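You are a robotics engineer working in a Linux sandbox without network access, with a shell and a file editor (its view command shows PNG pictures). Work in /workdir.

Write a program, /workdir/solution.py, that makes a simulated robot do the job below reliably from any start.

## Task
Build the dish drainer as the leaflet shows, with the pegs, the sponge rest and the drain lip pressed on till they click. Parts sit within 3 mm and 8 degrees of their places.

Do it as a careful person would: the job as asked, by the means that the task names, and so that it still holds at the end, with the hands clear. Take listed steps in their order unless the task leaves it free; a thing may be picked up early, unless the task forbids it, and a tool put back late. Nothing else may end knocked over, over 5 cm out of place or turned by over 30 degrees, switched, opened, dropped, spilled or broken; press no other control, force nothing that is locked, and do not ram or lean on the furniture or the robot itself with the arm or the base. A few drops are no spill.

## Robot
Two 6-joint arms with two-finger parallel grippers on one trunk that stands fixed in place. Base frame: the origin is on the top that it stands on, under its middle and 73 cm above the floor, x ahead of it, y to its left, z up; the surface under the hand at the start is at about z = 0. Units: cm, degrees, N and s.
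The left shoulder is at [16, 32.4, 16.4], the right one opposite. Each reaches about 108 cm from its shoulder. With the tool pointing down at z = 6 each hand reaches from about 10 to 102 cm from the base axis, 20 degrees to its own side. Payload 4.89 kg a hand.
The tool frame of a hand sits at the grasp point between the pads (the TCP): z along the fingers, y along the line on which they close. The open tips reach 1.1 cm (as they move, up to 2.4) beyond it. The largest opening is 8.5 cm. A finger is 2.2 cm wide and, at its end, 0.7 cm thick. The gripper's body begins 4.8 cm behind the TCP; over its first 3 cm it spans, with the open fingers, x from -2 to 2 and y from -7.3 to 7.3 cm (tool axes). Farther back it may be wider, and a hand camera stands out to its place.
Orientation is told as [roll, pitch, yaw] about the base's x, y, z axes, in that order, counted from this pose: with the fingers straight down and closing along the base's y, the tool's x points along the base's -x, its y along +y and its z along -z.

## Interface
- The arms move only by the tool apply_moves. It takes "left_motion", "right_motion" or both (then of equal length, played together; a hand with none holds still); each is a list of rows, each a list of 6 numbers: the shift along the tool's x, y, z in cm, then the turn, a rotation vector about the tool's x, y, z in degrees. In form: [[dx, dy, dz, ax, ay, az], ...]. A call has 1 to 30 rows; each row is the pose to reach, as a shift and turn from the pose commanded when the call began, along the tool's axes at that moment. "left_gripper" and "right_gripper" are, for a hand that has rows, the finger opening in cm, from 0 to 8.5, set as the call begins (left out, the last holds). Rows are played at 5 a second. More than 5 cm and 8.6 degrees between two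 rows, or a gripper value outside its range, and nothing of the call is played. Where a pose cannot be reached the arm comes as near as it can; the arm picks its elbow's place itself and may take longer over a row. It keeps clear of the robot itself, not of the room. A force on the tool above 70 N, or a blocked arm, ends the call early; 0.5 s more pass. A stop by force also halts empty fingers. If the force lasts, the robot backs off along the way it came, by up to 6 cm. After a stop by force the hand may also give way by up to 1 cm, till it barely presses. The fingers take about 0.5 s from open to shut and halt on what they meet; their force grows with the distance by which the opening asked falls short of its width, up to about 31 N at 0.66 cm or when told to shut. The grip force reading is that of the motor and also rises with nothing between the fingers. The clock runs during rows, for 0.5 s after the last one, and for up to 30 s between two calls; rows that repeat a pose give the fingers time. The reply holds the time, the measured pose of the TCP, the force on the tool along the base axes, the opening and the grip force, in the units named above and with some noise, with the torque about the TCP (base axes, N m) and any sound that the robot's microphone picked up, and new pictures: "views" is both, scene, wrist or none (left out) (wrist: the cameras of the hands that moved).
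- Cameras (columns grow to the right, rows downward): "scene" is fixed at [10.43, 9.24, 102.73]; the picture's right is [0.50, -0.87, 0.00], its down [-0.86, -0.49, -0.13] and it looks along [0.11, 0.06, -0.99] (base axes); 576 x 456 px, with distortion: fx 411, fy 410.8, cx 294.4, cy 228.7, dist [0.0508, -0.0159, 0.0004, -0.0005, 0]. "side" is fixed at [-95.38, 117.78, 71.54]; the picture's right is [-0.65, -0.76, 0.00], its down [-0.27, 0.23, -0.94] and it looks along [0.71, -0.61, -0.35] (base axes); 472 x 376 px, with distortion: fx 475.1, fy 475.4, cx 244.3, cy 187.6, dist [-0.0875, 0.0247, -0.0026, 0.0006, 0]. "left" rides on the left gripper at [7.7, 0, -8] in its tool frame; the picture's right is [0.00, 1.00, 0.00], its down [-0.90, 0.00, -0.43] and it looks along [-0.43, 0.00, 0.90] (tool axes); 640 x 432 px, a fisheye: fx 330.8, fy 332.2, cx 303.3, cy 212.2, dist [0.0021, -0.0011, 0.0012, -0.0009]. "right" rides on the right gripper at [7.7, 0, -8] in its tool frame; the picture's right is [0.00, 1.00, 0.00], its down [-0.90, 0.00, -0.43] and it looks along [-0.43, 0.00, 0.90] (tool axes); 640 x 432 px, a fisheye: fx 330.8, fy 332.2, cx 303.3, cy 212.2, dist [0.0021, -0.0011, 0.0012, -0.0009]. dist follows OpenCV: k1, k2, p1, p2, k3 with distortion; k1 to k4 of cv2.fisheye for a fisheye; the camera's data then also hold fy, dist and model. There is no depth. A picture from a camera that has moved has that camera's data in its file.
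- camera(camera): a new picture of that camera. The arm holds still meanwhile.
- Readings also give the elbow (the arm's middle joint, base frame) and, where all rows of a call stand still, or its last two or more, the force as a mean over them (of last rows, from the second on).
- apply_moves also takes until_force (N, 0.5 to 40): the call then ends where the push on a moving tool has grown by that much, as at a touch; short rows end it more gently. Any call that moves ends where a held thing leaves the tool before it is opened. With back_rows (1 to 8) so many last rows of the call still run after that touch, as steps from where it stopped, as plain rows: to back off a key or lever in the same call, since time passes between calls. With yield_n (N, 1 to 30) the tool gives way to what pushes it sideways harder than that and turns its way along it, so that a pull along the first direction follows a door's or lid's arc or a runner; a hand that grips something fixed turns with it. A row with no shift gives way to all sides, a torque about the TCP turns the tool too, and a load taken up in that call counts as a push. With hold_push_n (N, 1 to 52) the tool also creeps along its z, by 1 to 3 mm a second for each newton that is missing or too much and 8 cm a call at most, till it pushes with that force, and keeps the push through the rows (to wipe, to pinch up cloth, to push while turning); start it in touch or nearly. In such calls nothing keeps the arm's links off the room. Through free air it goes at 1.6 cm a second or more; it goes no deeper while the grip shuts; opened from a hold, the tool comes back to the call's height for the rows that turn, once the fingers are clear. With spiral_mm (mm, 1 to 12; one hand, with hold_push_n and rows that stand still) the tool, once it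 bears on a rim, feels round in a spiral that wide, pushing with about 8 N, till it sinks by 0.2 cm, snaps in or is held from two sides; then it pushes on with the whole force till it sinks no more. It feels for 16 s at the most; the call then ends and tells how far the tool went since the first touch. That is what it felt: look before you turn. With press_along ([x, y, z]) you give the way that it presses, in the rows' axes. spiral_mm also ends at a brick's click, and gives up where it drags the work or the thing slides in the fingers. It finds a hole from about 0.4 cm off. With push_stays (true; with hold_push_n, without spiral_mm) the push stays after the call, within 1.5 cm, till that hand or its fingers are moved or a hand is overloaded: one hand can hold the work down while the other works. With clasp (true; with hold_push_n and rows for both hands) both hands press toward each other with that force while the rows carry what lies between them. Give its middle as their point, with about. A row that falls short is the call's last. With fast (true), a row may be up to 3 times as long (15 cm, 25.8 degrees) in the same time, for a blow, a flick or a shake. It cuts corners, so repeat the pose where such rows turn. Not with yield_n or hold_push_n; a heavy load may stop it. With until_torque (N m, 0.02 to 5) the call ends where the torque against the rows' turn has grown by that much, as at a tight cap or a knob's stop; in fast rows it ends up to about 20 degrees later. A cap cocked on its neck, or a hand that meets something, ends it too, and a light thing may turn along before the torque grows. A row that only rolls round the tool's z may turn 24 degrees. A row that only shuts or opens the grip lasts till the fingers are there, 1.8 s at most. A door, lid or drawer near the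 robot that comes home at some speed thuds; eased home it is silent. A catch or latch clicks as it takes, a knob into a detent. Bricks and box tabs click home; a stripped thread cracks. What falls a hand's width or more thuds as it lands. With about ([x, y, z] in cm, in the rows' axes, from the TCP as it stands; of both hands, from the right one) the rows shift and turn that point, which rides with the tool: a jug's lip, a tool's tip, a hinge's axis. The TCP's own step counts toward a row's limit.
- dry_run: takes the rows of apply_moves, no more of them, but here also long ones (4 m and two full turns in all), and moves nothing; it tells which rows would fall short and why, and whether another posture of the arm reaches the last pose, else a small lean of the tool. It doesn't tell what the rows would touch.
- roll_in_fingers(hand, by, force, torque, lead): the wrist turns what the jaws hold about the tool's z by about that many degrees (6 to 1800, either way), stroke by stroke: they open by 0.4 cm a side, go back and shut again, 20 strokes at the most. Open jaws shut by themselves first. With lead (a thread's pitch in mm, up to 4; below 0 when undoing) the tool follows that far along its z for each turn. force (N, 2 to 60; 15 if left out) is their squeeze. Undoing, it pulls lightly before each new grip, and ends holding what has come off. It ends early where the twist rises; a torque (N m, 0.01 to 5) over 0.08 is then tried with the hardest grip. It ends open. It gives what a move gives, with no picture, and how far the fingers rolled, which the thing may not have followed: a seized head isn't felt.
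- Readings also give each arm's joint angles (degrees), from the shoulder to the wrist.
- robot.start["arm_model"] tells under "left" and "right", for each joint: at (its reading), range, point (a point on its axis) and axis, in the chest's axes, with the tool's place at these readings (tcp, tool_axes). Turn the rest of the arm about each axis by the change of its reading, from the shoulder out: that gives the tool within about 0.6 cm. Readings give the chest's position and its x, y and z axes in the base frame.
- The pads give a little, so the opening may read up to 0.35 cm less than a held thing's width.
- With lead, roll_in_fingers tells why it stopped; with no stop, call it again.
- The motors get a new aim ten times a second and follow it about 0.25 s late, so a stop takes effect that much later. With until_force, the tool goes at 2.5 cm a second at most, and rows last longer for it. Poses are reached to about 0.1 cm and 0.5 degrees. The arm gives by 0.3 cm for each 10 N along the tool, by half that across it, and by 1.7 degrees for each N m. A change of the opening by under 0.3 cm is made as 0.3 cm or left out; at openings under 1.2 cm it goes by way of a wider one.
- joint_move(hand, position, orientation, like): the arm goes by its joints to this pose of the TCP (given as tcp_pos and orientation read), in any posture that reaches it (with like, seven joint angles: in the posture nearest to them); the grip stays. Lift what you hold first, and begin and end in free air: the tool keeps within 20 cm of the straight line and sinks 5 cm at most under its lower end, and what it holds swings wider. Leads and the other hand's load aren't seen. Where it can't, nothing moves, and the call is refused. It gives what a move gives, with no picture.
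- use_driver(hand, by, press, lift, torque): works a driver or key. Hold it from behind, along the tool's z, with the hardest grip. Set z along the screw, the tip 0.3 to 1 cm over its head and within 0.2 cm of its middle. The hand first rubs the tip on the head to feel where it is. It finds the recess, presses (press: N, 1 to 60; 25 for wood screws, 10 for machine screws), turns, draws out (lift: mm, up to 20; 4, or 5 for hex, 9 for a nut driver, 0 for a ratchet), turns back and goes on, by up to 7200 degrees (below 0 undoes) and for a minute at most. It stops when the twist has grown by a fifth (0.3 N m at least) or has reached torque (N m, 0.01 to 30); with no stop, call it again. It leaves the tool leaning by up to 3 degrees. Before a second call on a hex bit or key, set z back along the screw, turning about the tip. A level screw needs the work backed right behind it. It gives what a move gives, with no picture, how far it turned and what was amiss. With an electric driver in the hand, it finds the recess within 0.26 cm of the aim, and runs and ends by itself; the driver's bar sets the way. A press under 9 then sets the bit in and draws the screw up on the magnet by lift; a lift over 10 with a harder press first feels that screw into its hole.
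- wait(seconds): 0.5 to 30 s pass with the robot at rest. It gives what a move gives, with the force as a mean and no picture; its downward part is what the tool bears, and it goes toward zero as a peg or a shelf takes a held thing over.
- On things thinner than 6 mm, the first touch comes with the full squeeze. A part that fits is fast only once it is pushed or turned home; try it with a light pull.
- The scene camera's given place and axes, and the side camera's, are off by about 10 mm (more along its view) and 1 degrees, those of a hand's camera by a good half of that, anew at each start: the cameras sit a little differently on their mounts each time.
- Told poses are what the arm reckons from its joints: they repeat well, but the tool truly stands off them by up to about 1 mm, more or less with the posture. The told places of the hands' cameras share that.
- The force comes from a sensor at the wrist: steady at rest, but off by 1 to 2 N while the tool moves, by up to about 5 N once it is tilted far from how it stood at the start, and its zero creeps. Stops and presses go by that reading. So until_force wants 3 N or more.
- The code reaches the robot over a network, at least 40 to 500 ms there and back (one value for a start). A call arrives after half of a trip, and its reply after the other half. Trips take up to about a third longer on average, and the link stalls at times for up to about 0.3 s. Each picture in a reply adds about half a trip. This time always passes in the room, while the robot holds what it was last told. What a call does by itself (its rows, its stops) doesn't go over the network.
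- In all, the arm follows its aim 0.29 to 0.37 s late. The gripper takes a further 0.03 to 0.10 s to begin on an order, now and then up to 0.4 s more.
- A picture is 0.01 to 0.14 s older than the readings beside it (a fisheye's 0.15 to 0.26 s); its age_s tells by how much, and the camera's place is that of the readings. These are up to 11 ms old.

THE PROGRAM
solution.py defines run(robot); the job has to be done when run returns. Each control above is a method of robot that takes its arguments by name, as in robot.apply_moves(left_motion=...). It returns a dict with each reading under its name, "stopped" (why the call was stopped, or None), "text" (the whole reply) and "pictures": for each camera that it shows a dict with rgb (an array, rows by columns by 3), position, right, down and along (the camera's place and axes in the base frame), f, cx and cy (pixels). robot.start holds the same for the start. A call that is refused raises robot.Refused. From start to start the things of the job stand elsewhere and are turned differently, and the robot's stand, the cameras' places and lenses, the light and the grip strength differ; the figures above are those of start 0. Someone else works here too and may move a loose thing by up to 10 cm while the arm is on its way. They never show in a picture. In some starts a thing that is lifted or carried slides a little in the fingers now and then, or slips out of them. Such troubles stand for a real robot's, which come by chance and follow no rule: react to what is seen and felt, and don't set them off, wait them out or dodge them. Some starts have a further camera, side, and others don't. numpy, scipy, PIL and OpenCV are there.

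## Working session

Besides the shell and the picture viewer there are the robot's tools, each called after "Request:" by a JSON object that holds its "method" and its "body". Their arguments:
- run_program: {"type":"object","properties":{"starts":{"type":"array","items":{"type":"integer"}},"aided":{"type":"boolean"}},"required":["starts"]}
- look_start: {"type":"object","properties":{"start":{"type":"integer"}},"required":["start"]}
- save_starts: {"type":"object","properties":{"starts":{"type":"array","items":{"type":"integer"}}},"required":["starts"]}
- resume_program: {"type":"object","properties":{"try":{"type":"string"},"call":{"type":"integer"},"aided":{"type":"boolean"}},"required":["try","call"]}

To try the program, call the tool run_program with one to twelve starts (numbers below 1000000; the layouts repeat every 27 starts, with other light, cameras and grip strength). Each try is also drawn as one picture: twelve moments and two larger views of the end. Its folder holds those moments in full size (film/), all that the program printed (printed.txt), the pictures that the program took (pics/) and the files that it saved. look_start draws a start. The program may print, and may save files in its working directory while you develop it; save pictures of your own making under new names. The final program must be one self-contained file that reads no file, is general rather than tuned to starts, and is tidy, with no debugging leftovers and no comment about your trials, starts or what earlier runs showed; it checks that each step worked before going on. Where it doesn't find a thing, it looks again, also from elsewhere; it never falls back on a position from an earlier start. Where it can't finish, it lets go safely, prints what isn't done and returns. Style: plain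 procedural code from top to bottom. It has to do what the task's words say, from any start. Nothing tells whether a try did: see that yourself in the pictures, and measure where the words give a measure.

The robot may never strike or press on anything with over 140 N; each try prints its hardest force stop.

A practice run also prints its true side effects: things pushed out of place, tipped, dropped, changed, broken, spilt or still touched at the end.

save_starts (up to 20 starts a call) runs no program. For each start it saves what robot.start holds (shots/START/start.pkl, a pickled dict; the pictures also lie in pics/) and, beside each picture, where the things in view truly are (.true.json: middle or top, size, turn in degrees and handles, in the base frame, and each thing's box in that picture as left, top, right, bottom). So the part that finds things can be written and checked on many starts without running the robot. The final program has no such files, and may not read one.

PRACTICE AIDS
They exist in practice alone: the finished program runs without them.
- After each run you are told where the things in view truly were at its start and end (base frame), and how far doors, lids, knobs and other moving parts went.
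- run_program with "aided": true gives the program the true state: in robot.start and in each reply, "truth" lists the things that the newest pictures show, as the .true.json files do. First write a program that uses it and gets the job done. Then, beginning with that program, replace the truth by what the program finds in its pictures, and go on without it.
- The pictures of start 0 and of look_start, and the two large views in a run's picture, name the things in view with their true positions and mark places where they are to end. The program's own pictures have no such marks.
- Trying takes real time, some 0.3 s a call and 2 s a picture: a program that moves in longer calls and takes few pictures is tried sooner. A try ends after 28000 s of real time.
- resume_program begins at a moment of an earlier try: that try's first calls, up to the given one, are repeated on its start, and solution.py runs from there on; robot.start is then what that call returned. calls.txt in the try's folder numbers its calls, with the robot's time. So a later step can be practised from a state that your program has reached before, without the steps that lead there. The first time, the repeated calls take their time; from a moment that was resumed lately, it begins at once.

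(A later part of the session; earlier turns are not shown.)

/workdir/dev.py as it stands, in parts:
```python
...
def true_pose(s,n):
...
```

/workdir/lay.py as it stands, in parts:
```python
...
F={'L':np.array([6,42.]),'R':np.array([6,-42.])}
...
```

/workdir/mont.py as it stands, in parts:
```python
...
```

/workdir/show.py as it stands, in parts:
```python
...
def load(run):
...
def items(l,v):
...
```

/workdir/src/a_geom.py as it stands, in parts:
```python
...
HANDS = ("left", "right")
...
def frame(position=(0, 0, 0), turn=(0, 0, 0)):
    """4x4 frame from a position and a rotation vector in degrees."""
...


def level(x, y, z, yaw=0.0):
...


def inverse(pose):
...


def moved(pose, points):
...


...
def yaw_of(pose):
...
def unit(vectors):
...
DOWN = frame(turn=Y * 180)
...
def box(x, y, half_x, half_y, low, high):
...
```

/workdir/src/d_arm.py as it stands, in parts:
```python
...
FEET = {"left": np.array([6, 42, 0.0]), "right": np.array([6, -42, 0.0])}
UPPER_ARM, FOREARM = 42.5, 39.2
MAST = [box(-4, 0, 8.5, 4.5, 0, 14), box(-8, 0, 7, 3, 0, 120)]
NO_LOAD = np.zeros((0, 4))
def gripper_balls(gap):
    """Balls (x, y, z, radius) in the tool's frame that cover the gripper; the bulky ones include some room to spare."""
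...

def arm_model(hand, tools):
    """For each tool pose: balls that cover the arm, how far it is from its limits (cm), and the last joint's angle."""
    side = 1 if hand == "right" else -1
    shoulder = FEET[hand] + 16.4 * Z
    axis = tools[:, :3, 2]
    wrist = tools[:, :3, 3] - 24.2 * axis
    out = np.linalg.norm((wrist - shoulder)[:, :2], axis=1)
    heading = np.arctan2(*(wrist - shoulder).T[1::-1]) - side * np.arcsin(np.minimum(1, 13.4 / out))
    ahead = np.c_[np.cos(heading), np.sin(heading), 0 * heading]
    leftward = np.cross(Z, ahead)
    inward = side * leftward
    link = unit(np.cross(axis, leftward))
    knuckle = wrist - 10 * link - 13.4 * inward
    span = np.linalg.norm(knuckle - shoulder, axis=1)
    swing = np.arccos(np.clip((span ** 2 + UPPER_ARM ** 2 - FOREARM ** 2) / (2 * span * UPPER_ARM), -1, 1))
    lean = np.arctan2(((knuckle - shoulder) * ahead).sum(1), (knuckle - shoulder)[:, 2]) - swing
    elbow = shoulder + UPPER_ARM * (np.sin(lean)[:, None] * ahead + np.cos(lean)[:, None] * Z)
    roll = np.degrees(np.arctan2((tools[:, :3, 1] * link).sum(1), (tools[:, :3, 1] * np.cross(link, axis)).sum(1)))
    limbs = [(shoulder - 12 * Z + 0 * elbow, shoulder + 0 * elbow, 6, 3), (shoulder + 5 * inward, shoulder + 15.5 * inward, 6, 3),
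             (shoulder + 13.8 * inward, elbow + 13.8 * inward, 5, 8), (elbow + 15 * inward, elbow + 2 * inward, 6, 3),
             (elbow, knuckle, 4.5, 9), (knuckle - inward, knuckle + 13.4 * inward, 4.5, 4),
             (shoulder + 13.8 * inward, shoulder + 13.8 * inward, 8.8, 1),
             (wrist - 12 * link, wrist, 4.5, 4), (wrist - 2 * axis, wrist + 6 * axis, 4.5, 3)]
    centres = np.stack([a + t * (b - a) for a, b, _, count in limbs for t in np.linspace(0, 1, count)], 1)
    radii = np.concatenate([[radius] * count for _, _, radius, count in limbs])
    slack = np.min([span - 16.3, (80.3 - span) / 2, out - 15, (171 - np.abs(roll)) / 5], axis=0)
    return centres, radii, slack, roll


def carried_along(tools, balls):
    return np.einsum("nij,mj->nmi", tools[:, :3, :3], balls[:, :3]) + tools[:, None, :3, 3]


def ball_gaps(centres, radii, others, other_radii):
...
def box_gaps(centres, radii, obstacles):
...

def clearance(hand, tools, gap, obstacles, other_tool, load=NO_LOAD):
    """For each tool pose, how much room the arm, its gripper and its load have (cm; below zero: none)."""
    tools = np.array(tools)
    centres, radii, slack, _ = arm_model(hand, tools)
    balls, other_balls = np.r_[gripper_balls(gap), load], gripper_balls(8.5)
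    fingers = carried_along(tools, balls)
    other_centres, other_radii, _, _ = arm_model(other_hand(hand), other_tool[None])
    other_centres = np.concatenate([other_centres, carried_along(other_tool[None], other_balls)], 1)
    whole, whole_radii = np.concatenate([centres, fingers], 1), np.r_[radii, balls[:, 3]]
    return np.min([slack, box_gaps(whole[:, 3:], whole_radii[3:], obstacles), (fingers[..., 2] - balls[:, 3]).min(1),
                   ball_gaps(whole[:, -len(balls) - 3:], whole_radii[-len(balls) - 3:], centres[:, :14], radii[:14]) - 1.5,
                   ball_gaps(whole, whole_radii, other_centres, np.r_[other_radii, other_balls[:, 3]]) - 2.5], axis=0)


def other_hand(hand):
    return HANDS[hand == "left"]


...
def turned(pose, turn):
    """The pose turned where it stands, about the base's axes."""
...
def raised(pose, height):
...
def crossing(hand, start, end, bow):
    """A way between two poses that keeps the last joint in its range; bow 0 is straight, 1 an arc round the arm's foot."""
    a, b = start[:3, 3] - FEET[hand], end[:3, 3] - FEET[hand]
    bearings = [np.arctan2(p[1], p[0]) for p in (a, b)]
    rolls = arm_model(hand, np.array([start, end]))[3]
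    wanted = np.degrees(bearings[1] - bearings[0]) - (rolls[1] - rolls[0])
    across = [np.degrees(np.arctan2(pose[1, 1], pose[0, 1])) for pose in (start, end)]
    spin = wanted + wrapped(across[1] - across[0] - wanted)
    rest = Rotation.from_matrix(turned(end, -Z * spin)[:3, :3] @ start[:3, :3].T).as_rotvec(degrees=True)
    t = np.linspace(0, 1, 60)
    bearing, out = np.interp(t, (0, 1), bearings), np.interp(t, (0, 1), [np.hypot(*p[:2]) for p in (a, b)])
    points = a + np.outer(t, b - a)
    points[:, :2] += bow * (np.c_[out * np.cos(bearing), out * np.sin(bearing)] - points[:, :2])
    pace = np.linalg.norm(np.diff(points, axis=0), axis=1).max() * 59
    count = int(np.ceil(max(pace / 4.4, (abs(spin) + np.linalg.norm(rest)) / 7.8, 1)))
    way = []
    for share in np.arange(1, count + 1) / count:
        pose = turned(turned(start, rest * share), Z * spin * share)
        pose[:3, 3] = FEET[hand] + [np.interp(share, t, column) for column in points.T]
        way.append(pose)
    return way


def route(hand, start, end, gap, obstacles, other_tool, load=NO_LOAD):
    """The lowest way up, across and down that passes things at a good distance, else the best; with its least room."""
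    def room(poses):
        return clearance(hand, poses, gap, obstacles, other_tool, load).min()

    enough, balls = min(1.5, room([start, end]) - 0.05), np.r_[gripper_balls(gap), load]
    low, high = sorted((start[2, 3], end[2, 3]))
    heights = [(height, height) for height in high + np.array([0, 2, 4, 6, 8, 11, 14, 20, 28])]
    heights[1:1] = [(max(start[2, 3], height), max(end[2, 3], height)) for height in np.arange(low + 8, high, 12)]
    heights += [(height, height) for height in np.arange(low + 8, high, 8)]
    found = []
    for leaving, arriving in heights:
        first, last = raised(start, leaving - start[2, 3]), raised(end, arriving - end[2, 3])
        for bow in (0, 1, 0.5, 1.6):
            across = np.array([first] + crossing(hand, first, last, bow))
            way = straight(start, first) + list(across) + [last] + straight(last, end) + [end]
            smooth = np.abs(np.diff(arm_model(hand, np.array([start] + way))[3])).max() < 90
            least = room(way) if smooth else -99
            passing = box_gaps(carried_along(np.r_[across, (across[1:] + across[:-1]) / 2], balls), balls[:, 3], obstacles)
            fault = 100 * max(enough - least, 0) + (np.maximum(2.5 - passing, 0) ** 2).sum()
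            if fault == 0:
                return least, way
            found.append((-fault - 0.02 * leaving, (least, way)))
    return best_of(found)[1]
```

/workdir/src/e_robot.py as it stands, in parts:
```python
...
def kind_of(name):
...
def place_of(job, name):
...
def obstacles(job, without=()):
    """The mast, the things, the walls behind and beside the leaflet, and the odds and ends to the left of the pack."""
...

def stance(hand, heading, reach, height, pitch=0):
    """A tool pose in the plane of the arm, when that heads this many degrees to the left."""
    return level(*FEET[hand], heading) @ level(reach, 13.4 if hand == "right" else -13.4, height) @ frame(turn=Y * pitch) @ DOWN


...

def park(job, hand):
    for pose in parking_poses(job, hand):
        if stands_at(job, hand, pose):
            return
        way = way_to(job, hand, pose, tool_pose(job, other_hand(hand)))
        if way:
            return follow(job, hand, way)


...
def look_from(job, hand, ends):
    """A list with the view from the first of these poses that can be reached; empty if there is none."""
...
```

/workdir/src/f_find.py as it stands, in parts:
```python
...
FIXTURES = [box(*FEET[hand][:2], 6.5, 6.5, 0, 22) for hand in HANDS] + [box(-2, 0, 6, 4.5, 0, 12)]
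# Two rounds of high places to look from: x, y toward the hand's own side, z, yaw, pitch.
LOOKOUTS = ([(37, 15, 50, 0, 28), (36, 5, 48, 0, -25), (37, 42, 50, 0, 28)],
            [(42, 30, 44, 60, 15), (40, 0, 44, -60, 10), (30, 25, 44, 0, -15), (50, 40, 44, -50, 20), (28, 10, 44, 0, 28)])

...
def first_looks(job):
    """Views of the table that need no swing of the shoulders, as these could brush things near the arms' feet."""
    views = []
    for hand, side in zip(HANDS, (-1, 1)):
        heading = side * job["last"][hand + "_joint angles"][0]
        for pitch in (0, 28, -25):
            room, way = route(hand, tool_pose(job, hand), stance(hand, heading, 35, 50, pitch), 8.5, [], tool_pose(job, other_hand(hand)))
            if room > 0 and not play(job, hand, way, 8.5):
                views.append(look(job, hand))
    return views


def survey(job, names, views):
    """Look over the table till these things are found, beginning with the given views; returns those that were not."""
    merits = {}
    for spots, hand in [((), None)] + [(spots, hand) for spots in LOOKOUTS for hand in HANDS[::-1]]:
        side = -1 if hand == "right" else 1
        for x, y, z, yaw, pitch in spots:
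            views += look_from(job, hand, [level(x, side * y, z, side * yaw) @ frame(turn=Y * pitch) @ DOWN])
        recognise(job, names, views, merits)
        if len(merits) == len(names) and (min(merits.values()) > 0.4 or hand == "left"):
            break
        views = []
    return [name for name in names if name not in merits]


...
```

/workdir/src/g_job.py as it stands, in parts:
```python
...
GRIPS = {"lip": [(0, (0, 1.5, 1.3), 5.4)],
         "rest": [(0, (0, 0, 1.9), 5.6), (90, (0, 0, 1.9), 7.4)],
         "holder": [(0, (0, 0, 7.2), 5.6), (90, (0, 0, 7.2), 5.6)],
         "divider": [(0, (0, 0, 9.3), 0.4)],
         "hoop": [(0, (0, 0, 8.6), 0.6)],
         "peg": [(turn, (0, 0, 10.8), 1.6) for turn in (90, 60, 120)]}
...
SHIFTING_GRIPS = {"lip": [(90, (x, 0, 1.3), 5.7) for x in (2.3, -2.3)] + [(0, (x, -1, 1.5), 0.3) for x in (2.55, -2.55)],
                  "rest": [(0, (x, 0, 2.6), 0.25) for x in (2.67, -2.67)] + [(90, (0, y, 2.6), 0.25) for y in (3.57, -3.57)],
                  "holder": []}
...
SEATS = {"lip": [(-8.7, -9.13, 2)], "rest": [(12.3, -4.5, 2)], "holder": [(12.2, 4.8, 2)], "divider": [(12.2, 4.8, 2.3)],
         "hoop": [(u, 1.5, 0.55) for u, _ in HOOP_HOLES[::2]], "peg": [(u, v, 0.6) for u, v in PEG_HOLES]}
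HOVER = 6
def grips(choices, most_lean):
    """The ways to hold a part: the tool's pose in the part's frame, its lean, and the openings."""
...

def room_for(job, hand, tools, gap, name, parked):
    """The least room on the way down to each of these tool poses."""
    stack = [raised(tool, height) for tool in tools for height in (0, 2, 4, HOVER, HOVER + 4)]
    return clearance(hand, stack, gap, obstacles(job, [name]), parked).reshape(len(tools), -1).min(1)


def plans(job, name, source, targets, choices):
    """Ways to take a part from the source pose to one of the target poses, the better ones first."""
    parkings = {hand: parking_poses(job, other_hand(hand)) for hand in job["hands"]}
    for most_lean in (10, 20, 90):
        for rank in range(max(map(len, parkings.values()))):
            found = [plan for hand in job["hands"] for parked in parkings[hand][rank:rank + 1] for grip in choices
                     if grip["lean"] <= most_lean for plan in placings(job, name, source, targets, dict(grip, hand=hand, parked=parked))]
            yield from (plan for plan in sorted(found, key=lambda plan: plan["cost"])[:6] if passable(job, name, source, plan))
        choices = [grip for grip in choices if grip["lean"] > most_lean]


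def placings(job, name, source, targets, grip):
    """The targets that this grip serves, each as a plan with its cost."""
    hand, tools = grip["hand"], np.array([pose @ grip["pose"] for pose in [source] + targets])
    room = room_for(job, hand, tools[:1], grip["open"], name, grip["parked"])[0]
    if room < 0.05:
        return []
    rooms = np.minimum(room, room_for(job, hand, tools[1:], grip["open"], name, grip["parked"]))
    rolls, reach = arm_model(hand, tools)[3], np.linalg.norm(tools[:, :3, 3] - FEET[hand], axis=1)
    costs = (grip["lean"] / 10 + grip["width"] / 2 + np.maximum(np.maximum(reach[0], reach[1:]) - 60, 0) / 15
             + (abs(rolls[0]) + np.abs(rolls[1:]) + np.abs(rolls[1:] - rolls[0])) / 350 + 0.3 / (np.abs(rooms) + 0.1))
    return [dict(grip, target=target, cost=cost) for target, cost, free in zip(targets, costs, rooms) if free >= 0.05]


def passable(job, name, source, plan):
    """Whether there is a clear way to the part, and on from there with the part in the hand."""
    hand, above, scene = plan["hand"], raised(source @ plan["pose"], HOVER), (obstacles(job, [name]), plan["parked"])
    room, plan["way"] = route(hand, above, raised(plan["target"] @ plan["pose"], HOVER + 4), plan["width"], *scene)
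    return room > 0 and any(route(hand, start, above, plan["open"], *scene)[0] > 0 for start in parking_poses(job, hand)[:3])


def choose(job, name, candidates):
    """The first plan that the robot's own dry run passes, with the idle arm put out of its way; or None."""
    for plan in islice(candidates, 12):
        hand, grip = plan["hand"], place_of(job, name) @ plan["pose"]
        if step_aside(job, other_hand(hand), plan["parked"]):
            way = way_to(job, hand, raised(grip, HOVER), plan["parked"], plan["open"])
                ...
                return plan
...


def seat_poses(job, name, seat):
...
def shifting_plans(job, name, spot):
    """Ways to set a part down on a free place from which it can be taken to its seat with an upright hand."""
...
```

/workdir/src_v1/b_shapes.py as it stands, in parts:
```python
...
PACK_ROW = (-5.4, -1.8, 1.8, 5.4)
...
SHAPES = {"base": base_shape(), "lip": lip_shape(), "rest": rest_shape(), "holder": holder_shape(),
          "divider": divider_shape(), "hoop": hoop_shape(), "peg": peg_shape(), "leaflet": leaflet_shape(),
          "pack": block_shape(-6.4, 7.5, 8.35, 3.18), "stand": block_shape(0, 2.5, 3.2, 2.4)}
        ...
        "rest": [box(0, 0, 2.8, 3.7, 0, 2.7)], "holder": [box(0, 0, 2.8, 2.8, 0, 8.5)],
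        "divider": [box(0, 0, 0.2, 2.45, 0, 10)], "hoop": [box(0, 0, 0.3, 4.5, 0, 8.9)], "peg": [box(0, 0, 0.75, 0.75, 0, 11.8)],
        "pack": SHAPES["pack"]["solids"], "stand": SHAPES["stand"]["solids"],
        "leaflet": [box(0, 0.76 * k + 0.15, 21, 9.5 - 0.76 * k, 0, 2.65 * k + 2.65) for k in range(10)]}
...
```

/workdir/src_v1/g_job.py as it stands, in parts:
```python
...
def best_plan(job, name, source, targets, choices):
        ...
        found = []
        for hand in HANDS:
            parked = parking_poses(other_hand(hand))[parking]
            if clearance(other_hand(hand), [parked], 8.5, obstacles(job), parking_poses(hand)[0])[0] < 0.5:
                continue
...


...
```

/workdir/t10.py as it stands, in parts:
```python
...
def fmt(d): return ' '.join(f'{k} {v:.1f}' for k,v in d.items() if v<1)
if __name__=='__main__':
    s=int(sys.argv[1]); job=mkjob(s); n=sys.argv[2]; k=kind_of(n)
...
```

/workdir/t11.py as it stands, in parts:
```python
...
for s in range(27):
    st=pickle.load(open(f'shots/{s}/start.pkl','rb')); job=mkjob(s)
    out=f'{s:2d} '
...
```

```bash
cd /workdir && cat > t15.py <<'E'
from dev import *
D=pickle.load(open('runs/016_start14/sweep.pkl','rb')); prev=None
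wire=SHAPES['hoop']['edges'][:,:3]
for tag,j,st,T in D:
    h=-j[0]; F=inverse(level(6,42,16.4,h)); best=[]
    H=[t for t in T if 'hoop' in t['name']]; Pg=[t for t in T if 'peg' in t['name']]
    for t in H:
        p=moved(F@level(*t['centre'][:2],t['centre'][2]-4.45,t['yaw']),wire); a=-p[:,1]; d=np.hypot(p[:,0],p[:,2]); e=np.hypot(d,a-np.clip(a,4,14))-.28; k=e.argmin(); best.append((e[k],a[k],p[k,0],p[k,2],t['tilt']))
    best.sort(); pg=[moved(F,t['centre']) for t in Pg]; pg=min(pg,key=lambda p:np.hypot(p[0],max(0,-p[1]-14))) if pg else [0,0]
    c=np.mean([t['centre'] for t in Pg],0) if len(Pg)==4 else None
    mv=np.linalg.norm(c-prev) if c is not None and prev is not None else -1; prev=c
    print(tag,'h %.0f j2 %.0f'%(h,j[1]),'mv %.1f'%mv,'B' if st else ' ',' | '.join('d %.1f ax %.1f fw %.1f z %.1f t%d'%b for b in best[:2]),'peg ax %.0f fw %.0f'%(-pg[1],pg[0]))
E
python t15.py
```

```text
52 h -10 j2 4 mv -1.0   d 10.9 ax 11.3 fw 8.1 z -7.8 t0 | d 12.2 ax 14.7 fw 9.3 z -8.3 t0 peg ax 6 fw 19
52 h -4 j2 4 mv 0.0   d 10.0 ax 12.2 fw 6.8 z -7.8 t0 | d 11.1 ax 15.5 fw 8.1 z -7.8 t0 peg ax 8 fw 18
52 h -1 j2 4 mv 0.0   d 9.7 ax 12.5 fw 6.2 z -7.8 t0 | d 10.6 ax 15.9 fw 7.3 z -7.8 t0 peg ax 9 fw 18
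52 h 2 j2 4 mv 0.0   d 9.3 ax 12.8 fw 5.5 z -7.8 t0 | d 10.1 ax 16.2 fw 6.5 z -7.8 t0 peg ax 9 fw 17
52 h 5 j2 4 mv 0.0   d 8.9 ax 13.1 fw 4.8 z -7.8 t0 | d 9.7 ax 16.5 fw 5.6 z -7.8 t0 peg ax 10 fw 17
52 h 8 j2 4 mv 0.1   d 8.6 ax 13.2 fw 4.3 z -7.8 t0 | d 9.3 ax 16.8 fw 4.8 z -7.8 t0 peg ax 11 fw 17
52 h 11 j2 4 mv 0.7   d 8.6 ax 13.3 fw 4.2 z -7.8 t1 | d 9.2 ax 17.0 fw 4.6 z -7.8 t0 peg ax 12 fw 17
52 h 14 j2 4 mv 0.7   d 8.6 ax 13.4 fw 4.2 z -7.8 t1 | d 9.2 ax 17.1 fw 4.5 z -7.8 t0 peg ax 13 fw 17
20 h -10 j2 -27 mv 0.0   d 12.0 ax 10.7 fw 9.0 z -8.3 t0 | d 13.2 ax 14.0 fw 10.6 z -8.3 t0 peg ax 5 fw 20
20 h -4 j2 -27 mv 0.0   d 11.1 ax 11.5 fw 8.3 z -7.8 t0 | d 12.0 ax 15.1 fw 9.0 z -8.3 t0 peg ax 7 fw 20
20 h -1 j2 -27 mv 0.0   d 10.7 ax 11.8 fw 7.7 z -7.8 t0 | d 11.5 ax 15.3 fw 8.8 z -7.8 t0 peg ax 8 fw 19
20 h 2 j2 -27 mv 0.0   d 10.2 ax 12.2 fw 7.0 z -7.8 t0 | d 11.0 ax 15.8 fw 7.9 z -7.8 t0 peg ax 9 fw 19
20 h 5 j2 -27 mv 0.0   d 9.8 ax 12.6 fw 6.4 z -7.8 t0 | d 10.4 ax 16.2 fw 7.1 z -7.8 t0 peg ax 10 fw 18
20 h 8 j2 -27 mv 0.0   d 9.4 ax 12.9 fw 5.7 z -7.8 t0 | d 10.0 ax 16.5 fw 6.2 z -7.8 t0 peg ax 11 fw 18
20 h 11 j2 -27 mv 0.0   d 9.0 ax 13.2 fw 5.1 z -7.8 t0 | d 9.6 ax 16.8 fw 5.5 z -7.8 t0 peg ax 12 fw 17
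20 h 14 j2 -27 mv 0.1   d 8.6 ax 13.4 fw 4.3 z -7.8 t0 | d 9.2 ax 17.1 fw 4.4 z -7.8 t0 peg ax 13 fw 17
20 h 17 j2 -27 mv 0.7   d 8.6 ax 13.6 fw 4.3 z -7.8 t1 | d 9.1 ax 17.2 fw 4.2 z -7.8 t0 peg ax 14 fw 17
20 h 20 j2 -27 mv 0.5   d 8.6 ax 13.6 fw 4.3 z -7.8 t2 | d 9.1 ax 17.4 fw 4.0 z -7.8 t0 peg ax 14 fw 17
20 h 23 j2 -27 mv 0.7   d 8.6 ax 13.7 fw 4.3 z -7.8 t2 | d 9.0 ax 17.4 fw 3.8 z -7.8 t0 peg ax 15 fw 17
20 h 26 j2 -27 mv 0.7   d 8.6 ax 13.7 fw 4.3 z -7.8 t2 | d 8.9 ax 17.4 fw 3.6 z -7.8 t0 peg ax 16 fw 16
20 h 30 j2 -27 mv 0.7   d 8.6 ax 13.9 fw 4.3 z -7.8 t2 | d 8.8 ax 17.4 fw 3.3 z -7.8 t0 peg ax 17 fw 16
20 h 32 j2 -27 mv 0.5   d 8.6 ax 13.9 fw 4.3 z -7.8 t2 | d 8.8 ax 17.4 fw 3.1 z -7.8 t0 peg ax 18 fw 16
20 h 35 j2 -27 mv 0.6   d 8.6 ax 14.0 fw 4.2 z -7.8 t2 | d 8.7 ax 17.4 fw 2.8 z -7.8 t0 peg ax 18 fw 16
20 h 38 j2 -27 mv 0.8   d 8.6 ax 14.0 fw 4.2 z -7.8 t2 | d 8.6 ax 17.4 fw 2.6 z -7.8 t0 peg ax 19 fw 15
20 h 41 j2 -27 mv 0.7   d 8.5 ax 17.3 fw 2.3 z -7.8 t0 | d 8.6 ax 14.1 fw 4.2 z -7.8 t2 peg ax 23 fw 13
20 h 44 j2 -27 mv 0.5   d 8.4 ax 17.3 fw 2.1 z -7.8 t0 | d 8.5 ax 14.2 fw 4.1 z -7.8 t2 peg ax 24 fw 13
20 h 47 j2 -27 mv 0.7   d 8.4 ax 17.2 fw 1.9 z -7.8 t0 | d 8.5 ax 14.2 fw 4.2 z -7.8 t3 peg ax 24 fw 12
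20 h 50 j2 -27 mv 0.8   d 8.3 ax 17.2 fw 1.8 z -7.8 t0 | d 8.6 ax 14.3 fw 4.2 z -7.8 t2 peg ax 25 fw 12
20 h 53 j2 -27 mv 0.9   d 8.3 ax 17.2 fw 1.7 z -7.8 t1 | d 8.5 ax 14.3 fw 4.1 z -7.8 t3 peg ax 25 fw 11
20 h 56 j2 -27 mv 1.3   d 8.3 ax 17.2 fw 1.7 z -7.8 t1 | d 8.5 ax 14.4 fw 4.1 z -7.8 t3 peg ax 25 fw 11
20 h 59 j2 -27 mv 0.9   d 8.3 ax 17.2 fw 1.6 z -7.8 t1 | d 8.5 ax 14.4 fw 4.1 z -7.8 t3 peg ax 25 fw 11
20 h 62 j2 -27 mv 1.2   d 8.3 ax 17.3 fw 1.5 z -7.8 t0 | d 8.5 ax 14.6 fw 4.0 z -7.8 t2 peg ax 26 fw 10
20 h 65 j2 -27 mv 0.6   d 8.3 ax 17.3 fw 1.3 z -7.8 t1 | d 8.5 ax 14.7 fw 4.0 z -7.8 t3 peg ax 26 fw 10
20 h 68 j2 -27 mv 1.4   d 8.2 ax 17.2 fw 1.2 z -7.8 t1 | d 8.4 ax 14.8 fw 3.9 z -7.8 t3 peg ax 26 fw 10
20 h 71 j2 -27 mv 1.4   d 8.2 ax 17.3 fw 1.2 z -7.8 t1 | d 8.4 ax 14.8 fw 3.8 z -7.8 t3 peg ax 26 fw 10
20 h 74 j2 -27 mv 1.5   d 8.3 ax 17.3 fw 1.2 z -7.8 t1 | d 8.5 ax 14.7 fw 3.9 z -7.8 t3 peg ax 27 fw 9
20 h 77 j2 -27 mv 1.1   d 8.2 ax 17.3 fw 1.1 z -7.8 t2 | d 8.5 ax 14.8 fw 3.9 z -7.8 t3 peg ax 27 fw 9
20 h 80 j2 -27 mv 1.6   d 8.2 ax 17.3 fw 1.1 z -7.8 t2 | d 8.4 ax 14.9 fw 3.8 z -7.8 t3 peg ax 27 fw 9
20 h 83 j2 -27 mv 1.2   d 8.2 ax 17.3 fw 1.1 z -7.8 t2 | d 8.5 ax 14.9 fw 3.9 z -7.8 t3 peg ax 27 fw 9
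20 h 86 j2 -27 mv 1.6   d 8.3 ax 17.3 fw 1.1 z -7.8 t2 | d 8.4 ax 14.9 fw 3.8 z -7.8 t3 peg ax 27 fw 9
20 h 89 j2 -27 mv 1.3   d 8.3 ax 17.4 fw 1.0 z -7.8 t2 | d 8.5 ax 15.0 fw 3.8 z -7.8 t3 peg ax 27 fw 9
20 h 92 j2 -27 mv 1.3   d 8.2 ax 17.3 fw 1.0 z -7.8 t2 | d 8.5 ax 15.1 fw 3.8 z -7.8 t3 peg ax 27 fw 9
20 h 95 j2 -27 mv 0.8   d 8.2 ax 17.4 fw 0.8 z -7.7 t2 | d 8.4 ax 15.1 fw 3.7 z -7.8 t3 peg ax 27 fw 8
20 h 98 j2 -27 mv 1.2   d 8.2 ax 17.3 fw 0.7 z -7.8 t0 | d 8.5 ax 15.2 fw 3.8 z -7.8 t3 peg ax 27 fw 8
20 h 101 j2 -27 mv 0.7   d 8.2 ax 17.3 fw 0.5 z -7.8 t1 | d 8.5 ax 15.4 fw 3.7 z -7.8 t3 peg ax 28 fw 7
20 h 104 j2 -27 mv 1.1   d 8.1 ax 17.4 fw 0.3 z -7.7 t1 | d 8.4 ax 15.4 fw 3.5 z -7.8 t4 peg ax 26 fw 10
20 h 107 j2 -27 mv 0.8   d 8.2 ax 17.3 fw 0.2 z -7.8 t1 | d 8.4 ax 15.6 fw 3.6 z -7.8 t3 peg ax 28 fw 6
```

```bash
cd /workdir && python - <<'E'
p='/workdir/src/d_arm.py'; s=open(p).read()
a=s.index('def arm_model('); b=s.index('def carried_along(')
s=s[:a]+'''def arm_model(hand, tools):
    """For each tool pose: balls that cover the arm, how far it is from its limits (cm), its heading and its last joint's angle."""
    side, shoulder = INWARD[hand], FEET[hand] + 16.4 * Z
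    axis = tools[:, :3, 2]
    wrist = tools[:, :3, 3] - 24.2 * axis
    out = np.linalg.norm((wrist - shoulder)[:, :2], axis=1)
    heading = np.arctan2(*(wrist - shoulder).T[1::-1]) - side * np.arcsin(np.minimum(1, 13.4 / out))
    ahead = np.c_[np.cos(heading), np.sin(heading), 0 * heading]
    leftward = np.cross(Z, ahead)
    inward = side * leftward
    link = unit(np.cross(axis, leftward))
    knuckle = wrist - 10 * link - 13.4 * inward
    span = np.linalg.norm(knuckle - shoulder, axis=1)
    swing = np.arccos(np.clip((span ** 2 + UPPER_ARM ** 2 - FOREARM ** 2) / (2 * span * UPPER_ARM), -1, 1))
    lean = np.arctan2(((knuckle - shoulder) * ahead).sum(1), (knuckle - shoulder)[:, 2]) - swing
    elbow = shoulder + UPPER_ARM * (np.sin(lean)[:, None] * ahead + np.cos(lean)[:, None] * Z)
    roll = np.arctan2((tools[:, :3, 1] * link).sum(1), (tools[:, :3, 1] * np.cross(link, axis)).sum(1))
    limbs = [(shoulder - 12 * Z + 0 * elbow, shoulder + 0 * elbow, 6, 3), (shoulder + 13.2 * inward, elbow + 13.2 * inward, 8.6, 8),
             (elbow, knuckle, 6, 9), (knuckle - inward, knuckle + 13.4 * inward, 5, 4),
             (wrist - 12 * link, wrist, 5, 4), (wrist - 2 * axis, wrist + 6 * axis, 4.5, 3)]
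    return {"centres": np.stack([a + t * (b - a) for a, b, _, count in limbs for t in np.linspace(0, 1, count)], 1),
            "radii": np.concatenate([[radius] * count for _, _, radius, count in limbs]),
            "slack": np.min([span - 16.3, (80.3 - span) / 2, out - 15, (171 - np.degrees(np.abs(roll))) / 5], axis=0),
            "heading": np.degrees(heading), "roll": np.degrees(roll)}


'''+s[b:]
s=s.replace('UPPER_ARM, FOREARM =','INWARD = {"left": -1, "right": 1}\nUPPER_ARM, FOREARM =')
a=s.index('def clearance('); b=s.index('def other_hand(')
s=s[:a]+'''def whole_arm(hand, tools, balls):
    """Centres and radii of the balls that cover the arm and then the given ones on its tool; and the arm's slack."""
    arm = arm_model(hand, tools)
    return np.concatenate([arm["centres"], carried_along(tools, balls)], 1), np.r_[arm["radii"], balls[:, 3]], arm["slack"]


def clearance(hand, tools, gap, obstacles, other_tool, load=NO_LOAD):
    """For each tool pose, how much room the arm, its gripper and its load have (cm; below zero: none)."""
    balls = np.r_[gripper_balls(gap), load]
    centres, radii, slack = whole_arm(hand, np.array(tools), balls)
    hand_part = slice(-len(balls) - 3, None)
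    return np.min([slack, box_gaps(centres[:, 3:], radii[3:], obstacles), (centres[..., 2] - radii)[:, 3:].min(1),
                   ball_gaps(centres[:, hand_part], radii[hand_part], centres[:, :11], radii[:11]),
                   ball_gaps(centres, radii, *whole_arm(other_hand(hand), other_tool[None], gripper_balls(8.5))[:2]) - 0.5], axis=0)


'''+s[b:]
s=s.replace('arm_model(hand, np.array([start, end]))[3]','arm_model(hand, np.array([start, end]))["roll"]').replace('arm_model(hand, np.array([start] + way))[3]','arm_model(hand, np.array([start] + way))["roll"]')
open(p,'w').write(s)

p='/workdir/src/b_shapes.py'; s=open(p).read()
s=s.replace('''        "divider": [box(0, 0, 0.2, 2.45, 0, 10)], "hoop": [box(0, 0, 0.3, 4.5, 0, 8.9)], "peg": [box(0, 0, 0.75, 0.75, 0, 11.8)],
''','''        "divider": [box(0, 0, 0.2, half, 0, top) for half, top in ((1.8, 10), (2.45, 9))], "peg": [box(0, 0, 0.7, 0.7, 0, 11.8)],
        "hoop": [box(0, 0, 0.3, half, 0, top) for half, top in ((3.5, 8.9), (4.1, 8.55), (4.5, 8))],
''')
open(p,'w').write(s)

p='/workdir/src/e_robot.py'; s=open(p).read()
a=s.index('def stance('); b=s.index('def park(')
s=s[:a]+'''def heading_of(job, hand):
    """How many degrees to the left the arm's first joint is turned."""
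    return INWARD[hand] * job["last"][hand + "_joint angles"][0]


def stance(hand, heading, reach, height, pitch=0):
    """A tool pose in the plane of the arm at that heading."""
    return level(*FEET[hand], heading) @ level(reach, 13.4 * INWARD[hand], height) @ frame(turn=Y * pitch) @ DOWN


def free_headings(job, hand, margin):
    """How far the arm can swing to either side before its bulky shoulder comes that near to a thing."""
    swings = heading_of(job, hand) + np.outer((-1, 1), np.arange(200))
    angles = np.radians(swings.reshape(-1, 1) + 90 * INWARD[hand])
    shoulders = FEET[hand] + np.dstack([13.2 * np.cos(angles), 13.2 * np.sin(angles), 16.4 + 0 * angles])
    room = box_gaps(shoulders, 8.6, obstacles(job)).reshape(2, -1)
    free = np.cumprod(room >= np.minimum(margin, np.maximum.accumulate(room, 1)), 1).sum(1)
    return swings[0, free[0] - 1], swings[1, free[1] - 1]


def parking_poses(job, hand):
    """Poses with the arm drawn in and up that it can swing to."""
    headings = np.clip(INWARD[hand] * np.array([-20, 0, 25, 55, -45, 90, -90]), *free_headings(job, hand, job["margin"]))
    poses = [stance(hand, heading, 20, 56) for heading in dict.fromkeys(headings)]
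    room = clearance(hand, poses, 8.5, obstacles(job), stance(other_hand(hand), 0, 20, 56))
    return [pose for pose, free in zip(poses, room) if free > 0]


'''+s[b:]
open(p,'w').write(s)

p='/workdir/src/f_find.py'; s=open(p).read()
s=s.replace('''    for hand, side in zip(HANDS, (-1, 1)):
        heading = side * job["last"][hand + "_joint angles"][0]
''','''    for hand in HANDS:
        heading = heading_of(job, hand)
''').replace('''        side = -1 if hand == "right" else 1
        for x, y, z, yaw, pitch in spots:
            views += look_from(job, hand, [level(x, side * y, z, side * yaw) @ frame(turn=Y * pitch) @ DOWN])''','''        for x, y, z, yaw, pitch in spots:
            views += look_from(job, hand, [level(x, INWARD[hand] * y, z, INWARD[hand] * yaw) @ frame(turn=Y * pitch) @ DOWN])''')
s=s.replace('''# Two rounds of high places to look from: x, y toward the hand's own side, z, yaw, pitch.
LOOKOUTS = ([(37, 15, 50, 0, 28), (36, 5, 48, 0, -25), (37, 42, 50, 0, 28)],
            [(42, 30, 44, 60, 15), (40, 0, 44, -60, 10), (30, 25, 44, 0, -15), (50, 40, 44, -50, 20), (28, 10, 44, 0, 28)])''','''# Two rounds of high places for the right hand to look from (mirrored for the left): x, y, z, yaw, pitch.
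LOOKOUTS = ([(37, -15, 50, 0, 28), (36, -5, 48, 0, -25), (37, -42, 50, 0, 28)],
            [(42, -30, 44, -60, 15), (40, 0, 44, 60, 10), (30, -25, 44, 0, -15), (50, -40, 44, 50, 20), (28, -10, 44, 0, 28)])''')
open(p,'w').write(s)

p='/workdir/src/g_job.py'; s=open(p).read()
a=s.index('def plans('); b=s.index('def choose(')
s=s[:a]+'''def plans(job, name, source, targets, choices):
    """Ways to take a part from the source pose to one of the target poses, the better ones first."""
    parkings = {hand: parking_poses(job, hand) for hand in HANDS}
    swings = {hand: free_headings(job, hand, 0.1) for hand in HANDS}
    for least, most in ((0, 10), (11, 20), (21, 90)):
        for rank in range(max(map(len, parkings.values()))):
            found = [plan for hand in job["hands"] for parked in parkings[other_hand(hand)][rank:rank + 1]
                     for grip in choices if least <= grip["lean"] <= most
                     for plan in placings(job, name, [source] + targets, dict(grip, hand=hand, parked=parked), swings[hand])]
            for plan in sorted(found, key=lambda plan: plan["cost"])[:4]:
                start, end = raised(source @ plan["pose"], HOVER), raised(plan["target"] @ plan["pose"], HOVER + 4)
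                room, plan["way"] = route(plan["hand"], start, end, plan["width"], obstacles(job, [name]), plan["parked"])
                if room > 0:
                    yield plan


def placings(job, name, places, grip, swing):
    """A plan with its cost for each later place to which this grip can take the part from the first."""
    hand, tools = grip["hand"], np.array(places) @ grip["pose"]
    arm = arm_model(hand, tools)
    usable = (arm["slack"] > 0) & (arm["heading"] > swing[0]) & (arm["heading"] < swing[1])
    if not (usable[0] and usable[1:].any()):
        return []
    stack = [raised(tool, height) for tool in tools for height in (0, 2, 4, HOVER, HOVER + 4)]
    rooms = clearance(hand, stack, grip["open"], obstacles(job, [name]), grip["parked"]).reshape(len(tools), -1).min(1)
    rooms, rolls = np.minimum(rooms[0], rooms * usable), arm["roll"]
    reach = np.linalg.norm(tools[:, :3, 3] - FEET[hand], axis=1)
    costs = (grip["lean"] / 10 + grip["width"] / 2 + np.maximum(np.maximum(reach[0], reach) - 60, 0) / 15
             + (abs(rolls[0]) + np.abs(rolls) + np.abs(rolls - rolls[0])) / 350 + 0.3 / (np.abs(rooms) + 0.1))
    return [dict(grip, target=places[k], cost=costs[k]) for k in range(1, len(places)) if rooms[k] >= 0.05]


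'''+s[b:]
a=s.index('def room_for('); b=s.index('def plans(')
s=s[:a]+s[b:]
open(p,'w').write(s)
E
cat > t4.py <<'E'
from dev import *
def mkjob(s):
    th={n:{'on':None,'pose':true_pose(s,n)} for n in ('base','lip','rest','holder','stand','pack')}
    try: th['leaflet']={'on':None,'pose':true_pose(s,'leaflet')}
    except KeyError: th['leaflet']={'on':None,'pose':level(62,0,0,-90)}
    th['divider']={'on':'stand','pose':level(0,0,.4)}
    for k,x in enumerate(PACK_ROW): th[f'hoop {k}']={'on':'pack','pose':level(x,-9,.4)}
    for k,x in enumerate(PACK_ROW): th[f'peg {k}']={'on':'pack','pose':level(x,0,.4)}
    st=pickle.load(open(f'shots/{s}/start.pkl','rb'))
    return {'things':th,'hands':HANDS,'held':None,'margin':.5,'last':{h+'_joint angles':list(st[h+'_joint angles']) for h in HANDS}}
def put(job,h,T): job['last'][h+'_joint angles'][0]=INWARD[h]*arm_model(h,T[None])['heading'][0]
if __name__=='__main__':
  for s in eval(sys.argv[1]):
    job=mkjob(s); out=f'{s:2d} '; t0=time.time(); free={k:list(v) for k,v in SEATS.items()}
    for n in ['lip','rest','holder','divider']+[f'hoop {k}' for k in range(4)]+[f'peg {k}' for k in range(4)]:
        k=kind_of(n); seat=max(free[k],key=lambda q:min(np.linalg.norm(moved(place_of(job,'base'),q)-FEET[h]) for h in HANDS)); free[k].remove(seat)
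        P=next(plans(job,n,place_of(job,n),seat_poses(job,n,seat),grips(GRIPS[k],20 if k in SHIFTING_GRIPS else 40)),None)
        pk=lambda p:round(np.degrees(np.arctan2(*(-p['parked'][1::-1,0])))*(1 if p['hand']=='right' else -1))
        if P: out+=f"{P['hand'][0].upper()}{P['lean']}{'p%d'%pk(P) if pk(P)!=20 else ''} "
        else:
            P=next(shifting_plans(job,n,seat),None) if k in SHIFTING_GRIPS else []
            out+=f"[{n} "+(f"{P['hand'][0].upper()}{P['lean']} w{P['width']} p{pk(P)} {P['target'][:2,3]}" if P else 'NONE')+'] '
        if P: put(job,P['hand'],P['target']@P['pose']); put(job,other_hand(P['hand']),P['parked'])
        job['things'][n]={'on':'base','pose':level(*seat)}
    print(out,'%.0fs'%(time.time()-t0),flush=True)
E
timeout 500 python t4.py "range(0,27,2)" > /tmp/a.txt 2>&1 & timeout 500 python t4.py "range(1,27,2)" > /tmp/b.txt 2>&1; wait; sort -n /tmp/a.txt /tmp/b.txt
```

```text
 0 R0 L0 L10 L0 L0 L10 L10 L10 R40p-2 L40 R20p-3 L20  6s
 1 [lip R10 w0.3 p20 [ 22. -18.]] R0 L0 R0 L0 L0 L0 L0 L0 L0 L0 L0  5s
 2 R20 R20 R0 R0 R0 R0 R0 R0 R0 R0 R0 R0  5s
 3 R10 R0 R0 R0 L0 L0 L0 R0 R0 R0 R0 R0  5s
 4 L10p0 L10p0 R0 R0 L0 L0 L0 L0 L0 L0 L0 L0  5s
 5 R0 L0p-55 R0 R0 L0 L0 L0 L0 L0 L0 L0 L0  5s
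 6 L10 R0 R0 R0 L0 L0 L10 L0 L0 L0 L0 L0  6s
 7 L10p0 L0 L0 L0 L0 L0 L0 L0 L0 L0 L0 L0  4s
 8 [lip L10 w5.7 p0 [ 34. -46.]] R0 R0 R0 L0 L0 L0 L0 L0 L0 L0 L0  7s
 9 R0 L20p0 R0 R0 L0 L10 L10 L0 L0 L0 L0 L0  6s
10 R0 R0 R0 R0 L0 L0 L0 L0 L0 L0 L0 L0  6s
11 R0 R10 R0 R0 L0 L0 L10 L0 L0 L0 L0 L0  6s
12 L0p0 R0 R20 R0 L0 L0 L0 L0 L0 L0 L0 L0  6s
13 L0 L10 R0 R0 L20 L20 L10 L10 L0 L0 L0 L0  5s
14 L20p0 L0 R0p0 R0p0 R0p-25 L10 L0 R0p0 L0 L0 L0 L0  6s
15 L0 R0 R0 R0 L0 L0 L0 L0 L0 L0 L0 L0  5s
16 [lip L10 w5.7 p-25 [ 34. -46.]] R0 R0 R0 L10 L0 L0 L10 L0 L0 L0 L0  8s
17 R0 R0 R0 R0 L0 L0 L10 L0 L0 L0 L0 L0  5s
18 [lip R0 w0.3 p20 [ 26. -10.]] L10 L0 L0 L10 L10 L10 L10 L0 L0 L0 L0  7s
19 L10p0 L0 L0 R0 L0 L0 L0 L0 L0 L0 L0 L0  5s
20 L20p-25 R0 L0 R0 L10 R0p0 L0 L0 L0 L0 L0 L0  6s
21 R0 R0 L20p0 R0 L0 L0 L0 L0 L0 L0 L0 L0  6s
22 L0p-55 R0 L0 R0 L0 L0 L0 L0 L0 L0 L0 L0  4s
23 L10p0 L0p-55 R0 R0 L0 L0 L0 L0 L0 L0 L0 L0  5s
24 R0 L0p0 R0 R0 L0 L0 L0 L10 L0 L0 L0 L0  6s
25 L10p0 R0 R0 R0 L0 L0 L0 L10 L0 L0 L0 L0  6s
26 L0p-90 L0 R0 R0 L0 L0 L0 L0 L0 L0 L0 L0  6s
```

```bash
cd /workdir && cat > t10.py <<'E'
from t4 import *
def parts(hand,tools,gap,obs,other):
    b=gripper_balls(gap); c,r,slack=whole_arm(hand,np.array(tools),b); n=len(b); hp=slice(-n-3,None)
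    return dict(slack=slack.min(),upper=box_gaps(c[:,3:11],r[3:11],obs).min(),arm=box_gaps(c[:,11:-n],r[11:-n],obs).min(),grip=box_gaps(c[:,-n:],r[-n:],obs).min(),floor=(c[...,2]-r)[:,3:].min(),self=ball_gaps(c[:,hp],r[hp],c[:,:11],r[:11]).min(),other=ball_gaps(c,r,*whole_arm(other_hand(hand),other[None],gripper_balls(8.5))[:2]).min()-.5)
def fmt(d): return ' '.join(f'{k} {v:.1f}' for k,v in d.items() if v<1)
if __name__=='__main__':
    s=int(sys.argv[1]); job=mkjob(s); n=sys.argv[2]; k=kind_of(n)
    for kind in FITS:
        if kind==k: break
        for m,sp in zip([m for m in job['things'] if kind_of(m)==kind],SEATS[kind]): job['things'][m]={'on':'base','pose':level(*sp)}
    if len(sys.argv)>3: job['last']['left_joint angles'][0]=-float(sys.argv[3])
    print({m:np.r_[place_of(job,m)[:2,3],yaw_of(place_of(job,m))].round(0).tolist() for m in ('base','pack',n,'leaflet')})
    for h in HANDS:
        ps=parking_poses(job,other_hand(h)); print(h,len(ps),free_headings(job,h,.1),free_headings(job,h,.5))
        for g in grips(GRIPS[k],0)[:2]:
            print('  pick',arm_model(h,(place_of(job,n)@g['pose'])[None])['heading'],fmt(parts(h,[place_of(job,n)@g['pose']],g['open'],obstacles(job,[n]),ps[0])))
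        for sp in SEATS[k]:
            print('  seat',[fmt(parts(h,[t@g['pose']],g['open'],obstacles(job,[n]),ps[0])) for t in seat_poses(job,n,sp)[:6]])
E
python t10.py 0 "peg 0" -40
```

```text
{'base': [16.0, 20.0, 15.0], 'pack': [36.0, 49.0, -100.0], 'peg 0': [37.0, 55.0, -100.0], 'leaflet': [55.0, 17.0, -86.0]}
left 4 (np.float64(-239.0), np.float64(15.0)) (np.float64(-239.0), np.float64(-3.0))
  pick [46.475] 
  pick [46.475] 
  seat ['self -1.7', 'self 0.4', 'self -0.1', 'self 0.6', '', 'slack -1.3']
  seat ['', '', '', '', 'slack -0.0', '']
  seat ['upper 0.7 self -0.3', 'upper 0.7', 'upper 0.7', 'upper 0.7', 'upper 0.7', 'slack -0.4 upper 0.7']
  seat ['', '', '', '', '', 'slack 0.6']
right 4 (np.float64(-134.1), np.float64(133.9)) (np.float64(-132.1), np.float64(131.9))
  pick [64.886] slack -6.2
  pick [64.886] slack -6.2
  seat ['other -4.8', 'other -3.3', 'other -3.7', 'other -2.8', 'other -1.1', 'other -0.5']
  seat ['', '', '', '', '', '']
  seat ['other -1.8', '', 'other 0.8', '', '', '']
  seat ['', '', '', '', '', '']
```

```bash
cd /workdir && sed -i 's/((3.5, 8.9), (4.1, 8.55), (4.5, 8))/((2.9, 8.88), (3.6, 8.6), (4.1, 8.1), (4.5, 7.4))/' src/b_shapes.py && python t4.py "[0,13,14]"
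```

```text
 0 R0 L0 L10 L0 L0 L10 L10 L10 L0 L0 L0 L0  7s
13 L0 L10 R0 R0 L20 L20 L10 L10 L0 L0 L0 L0  5s
14 L20p0 L0 R0p2 R0p2 R0p-25 L10 L0 R0p0 L0 L0 L0 L0  6s
```

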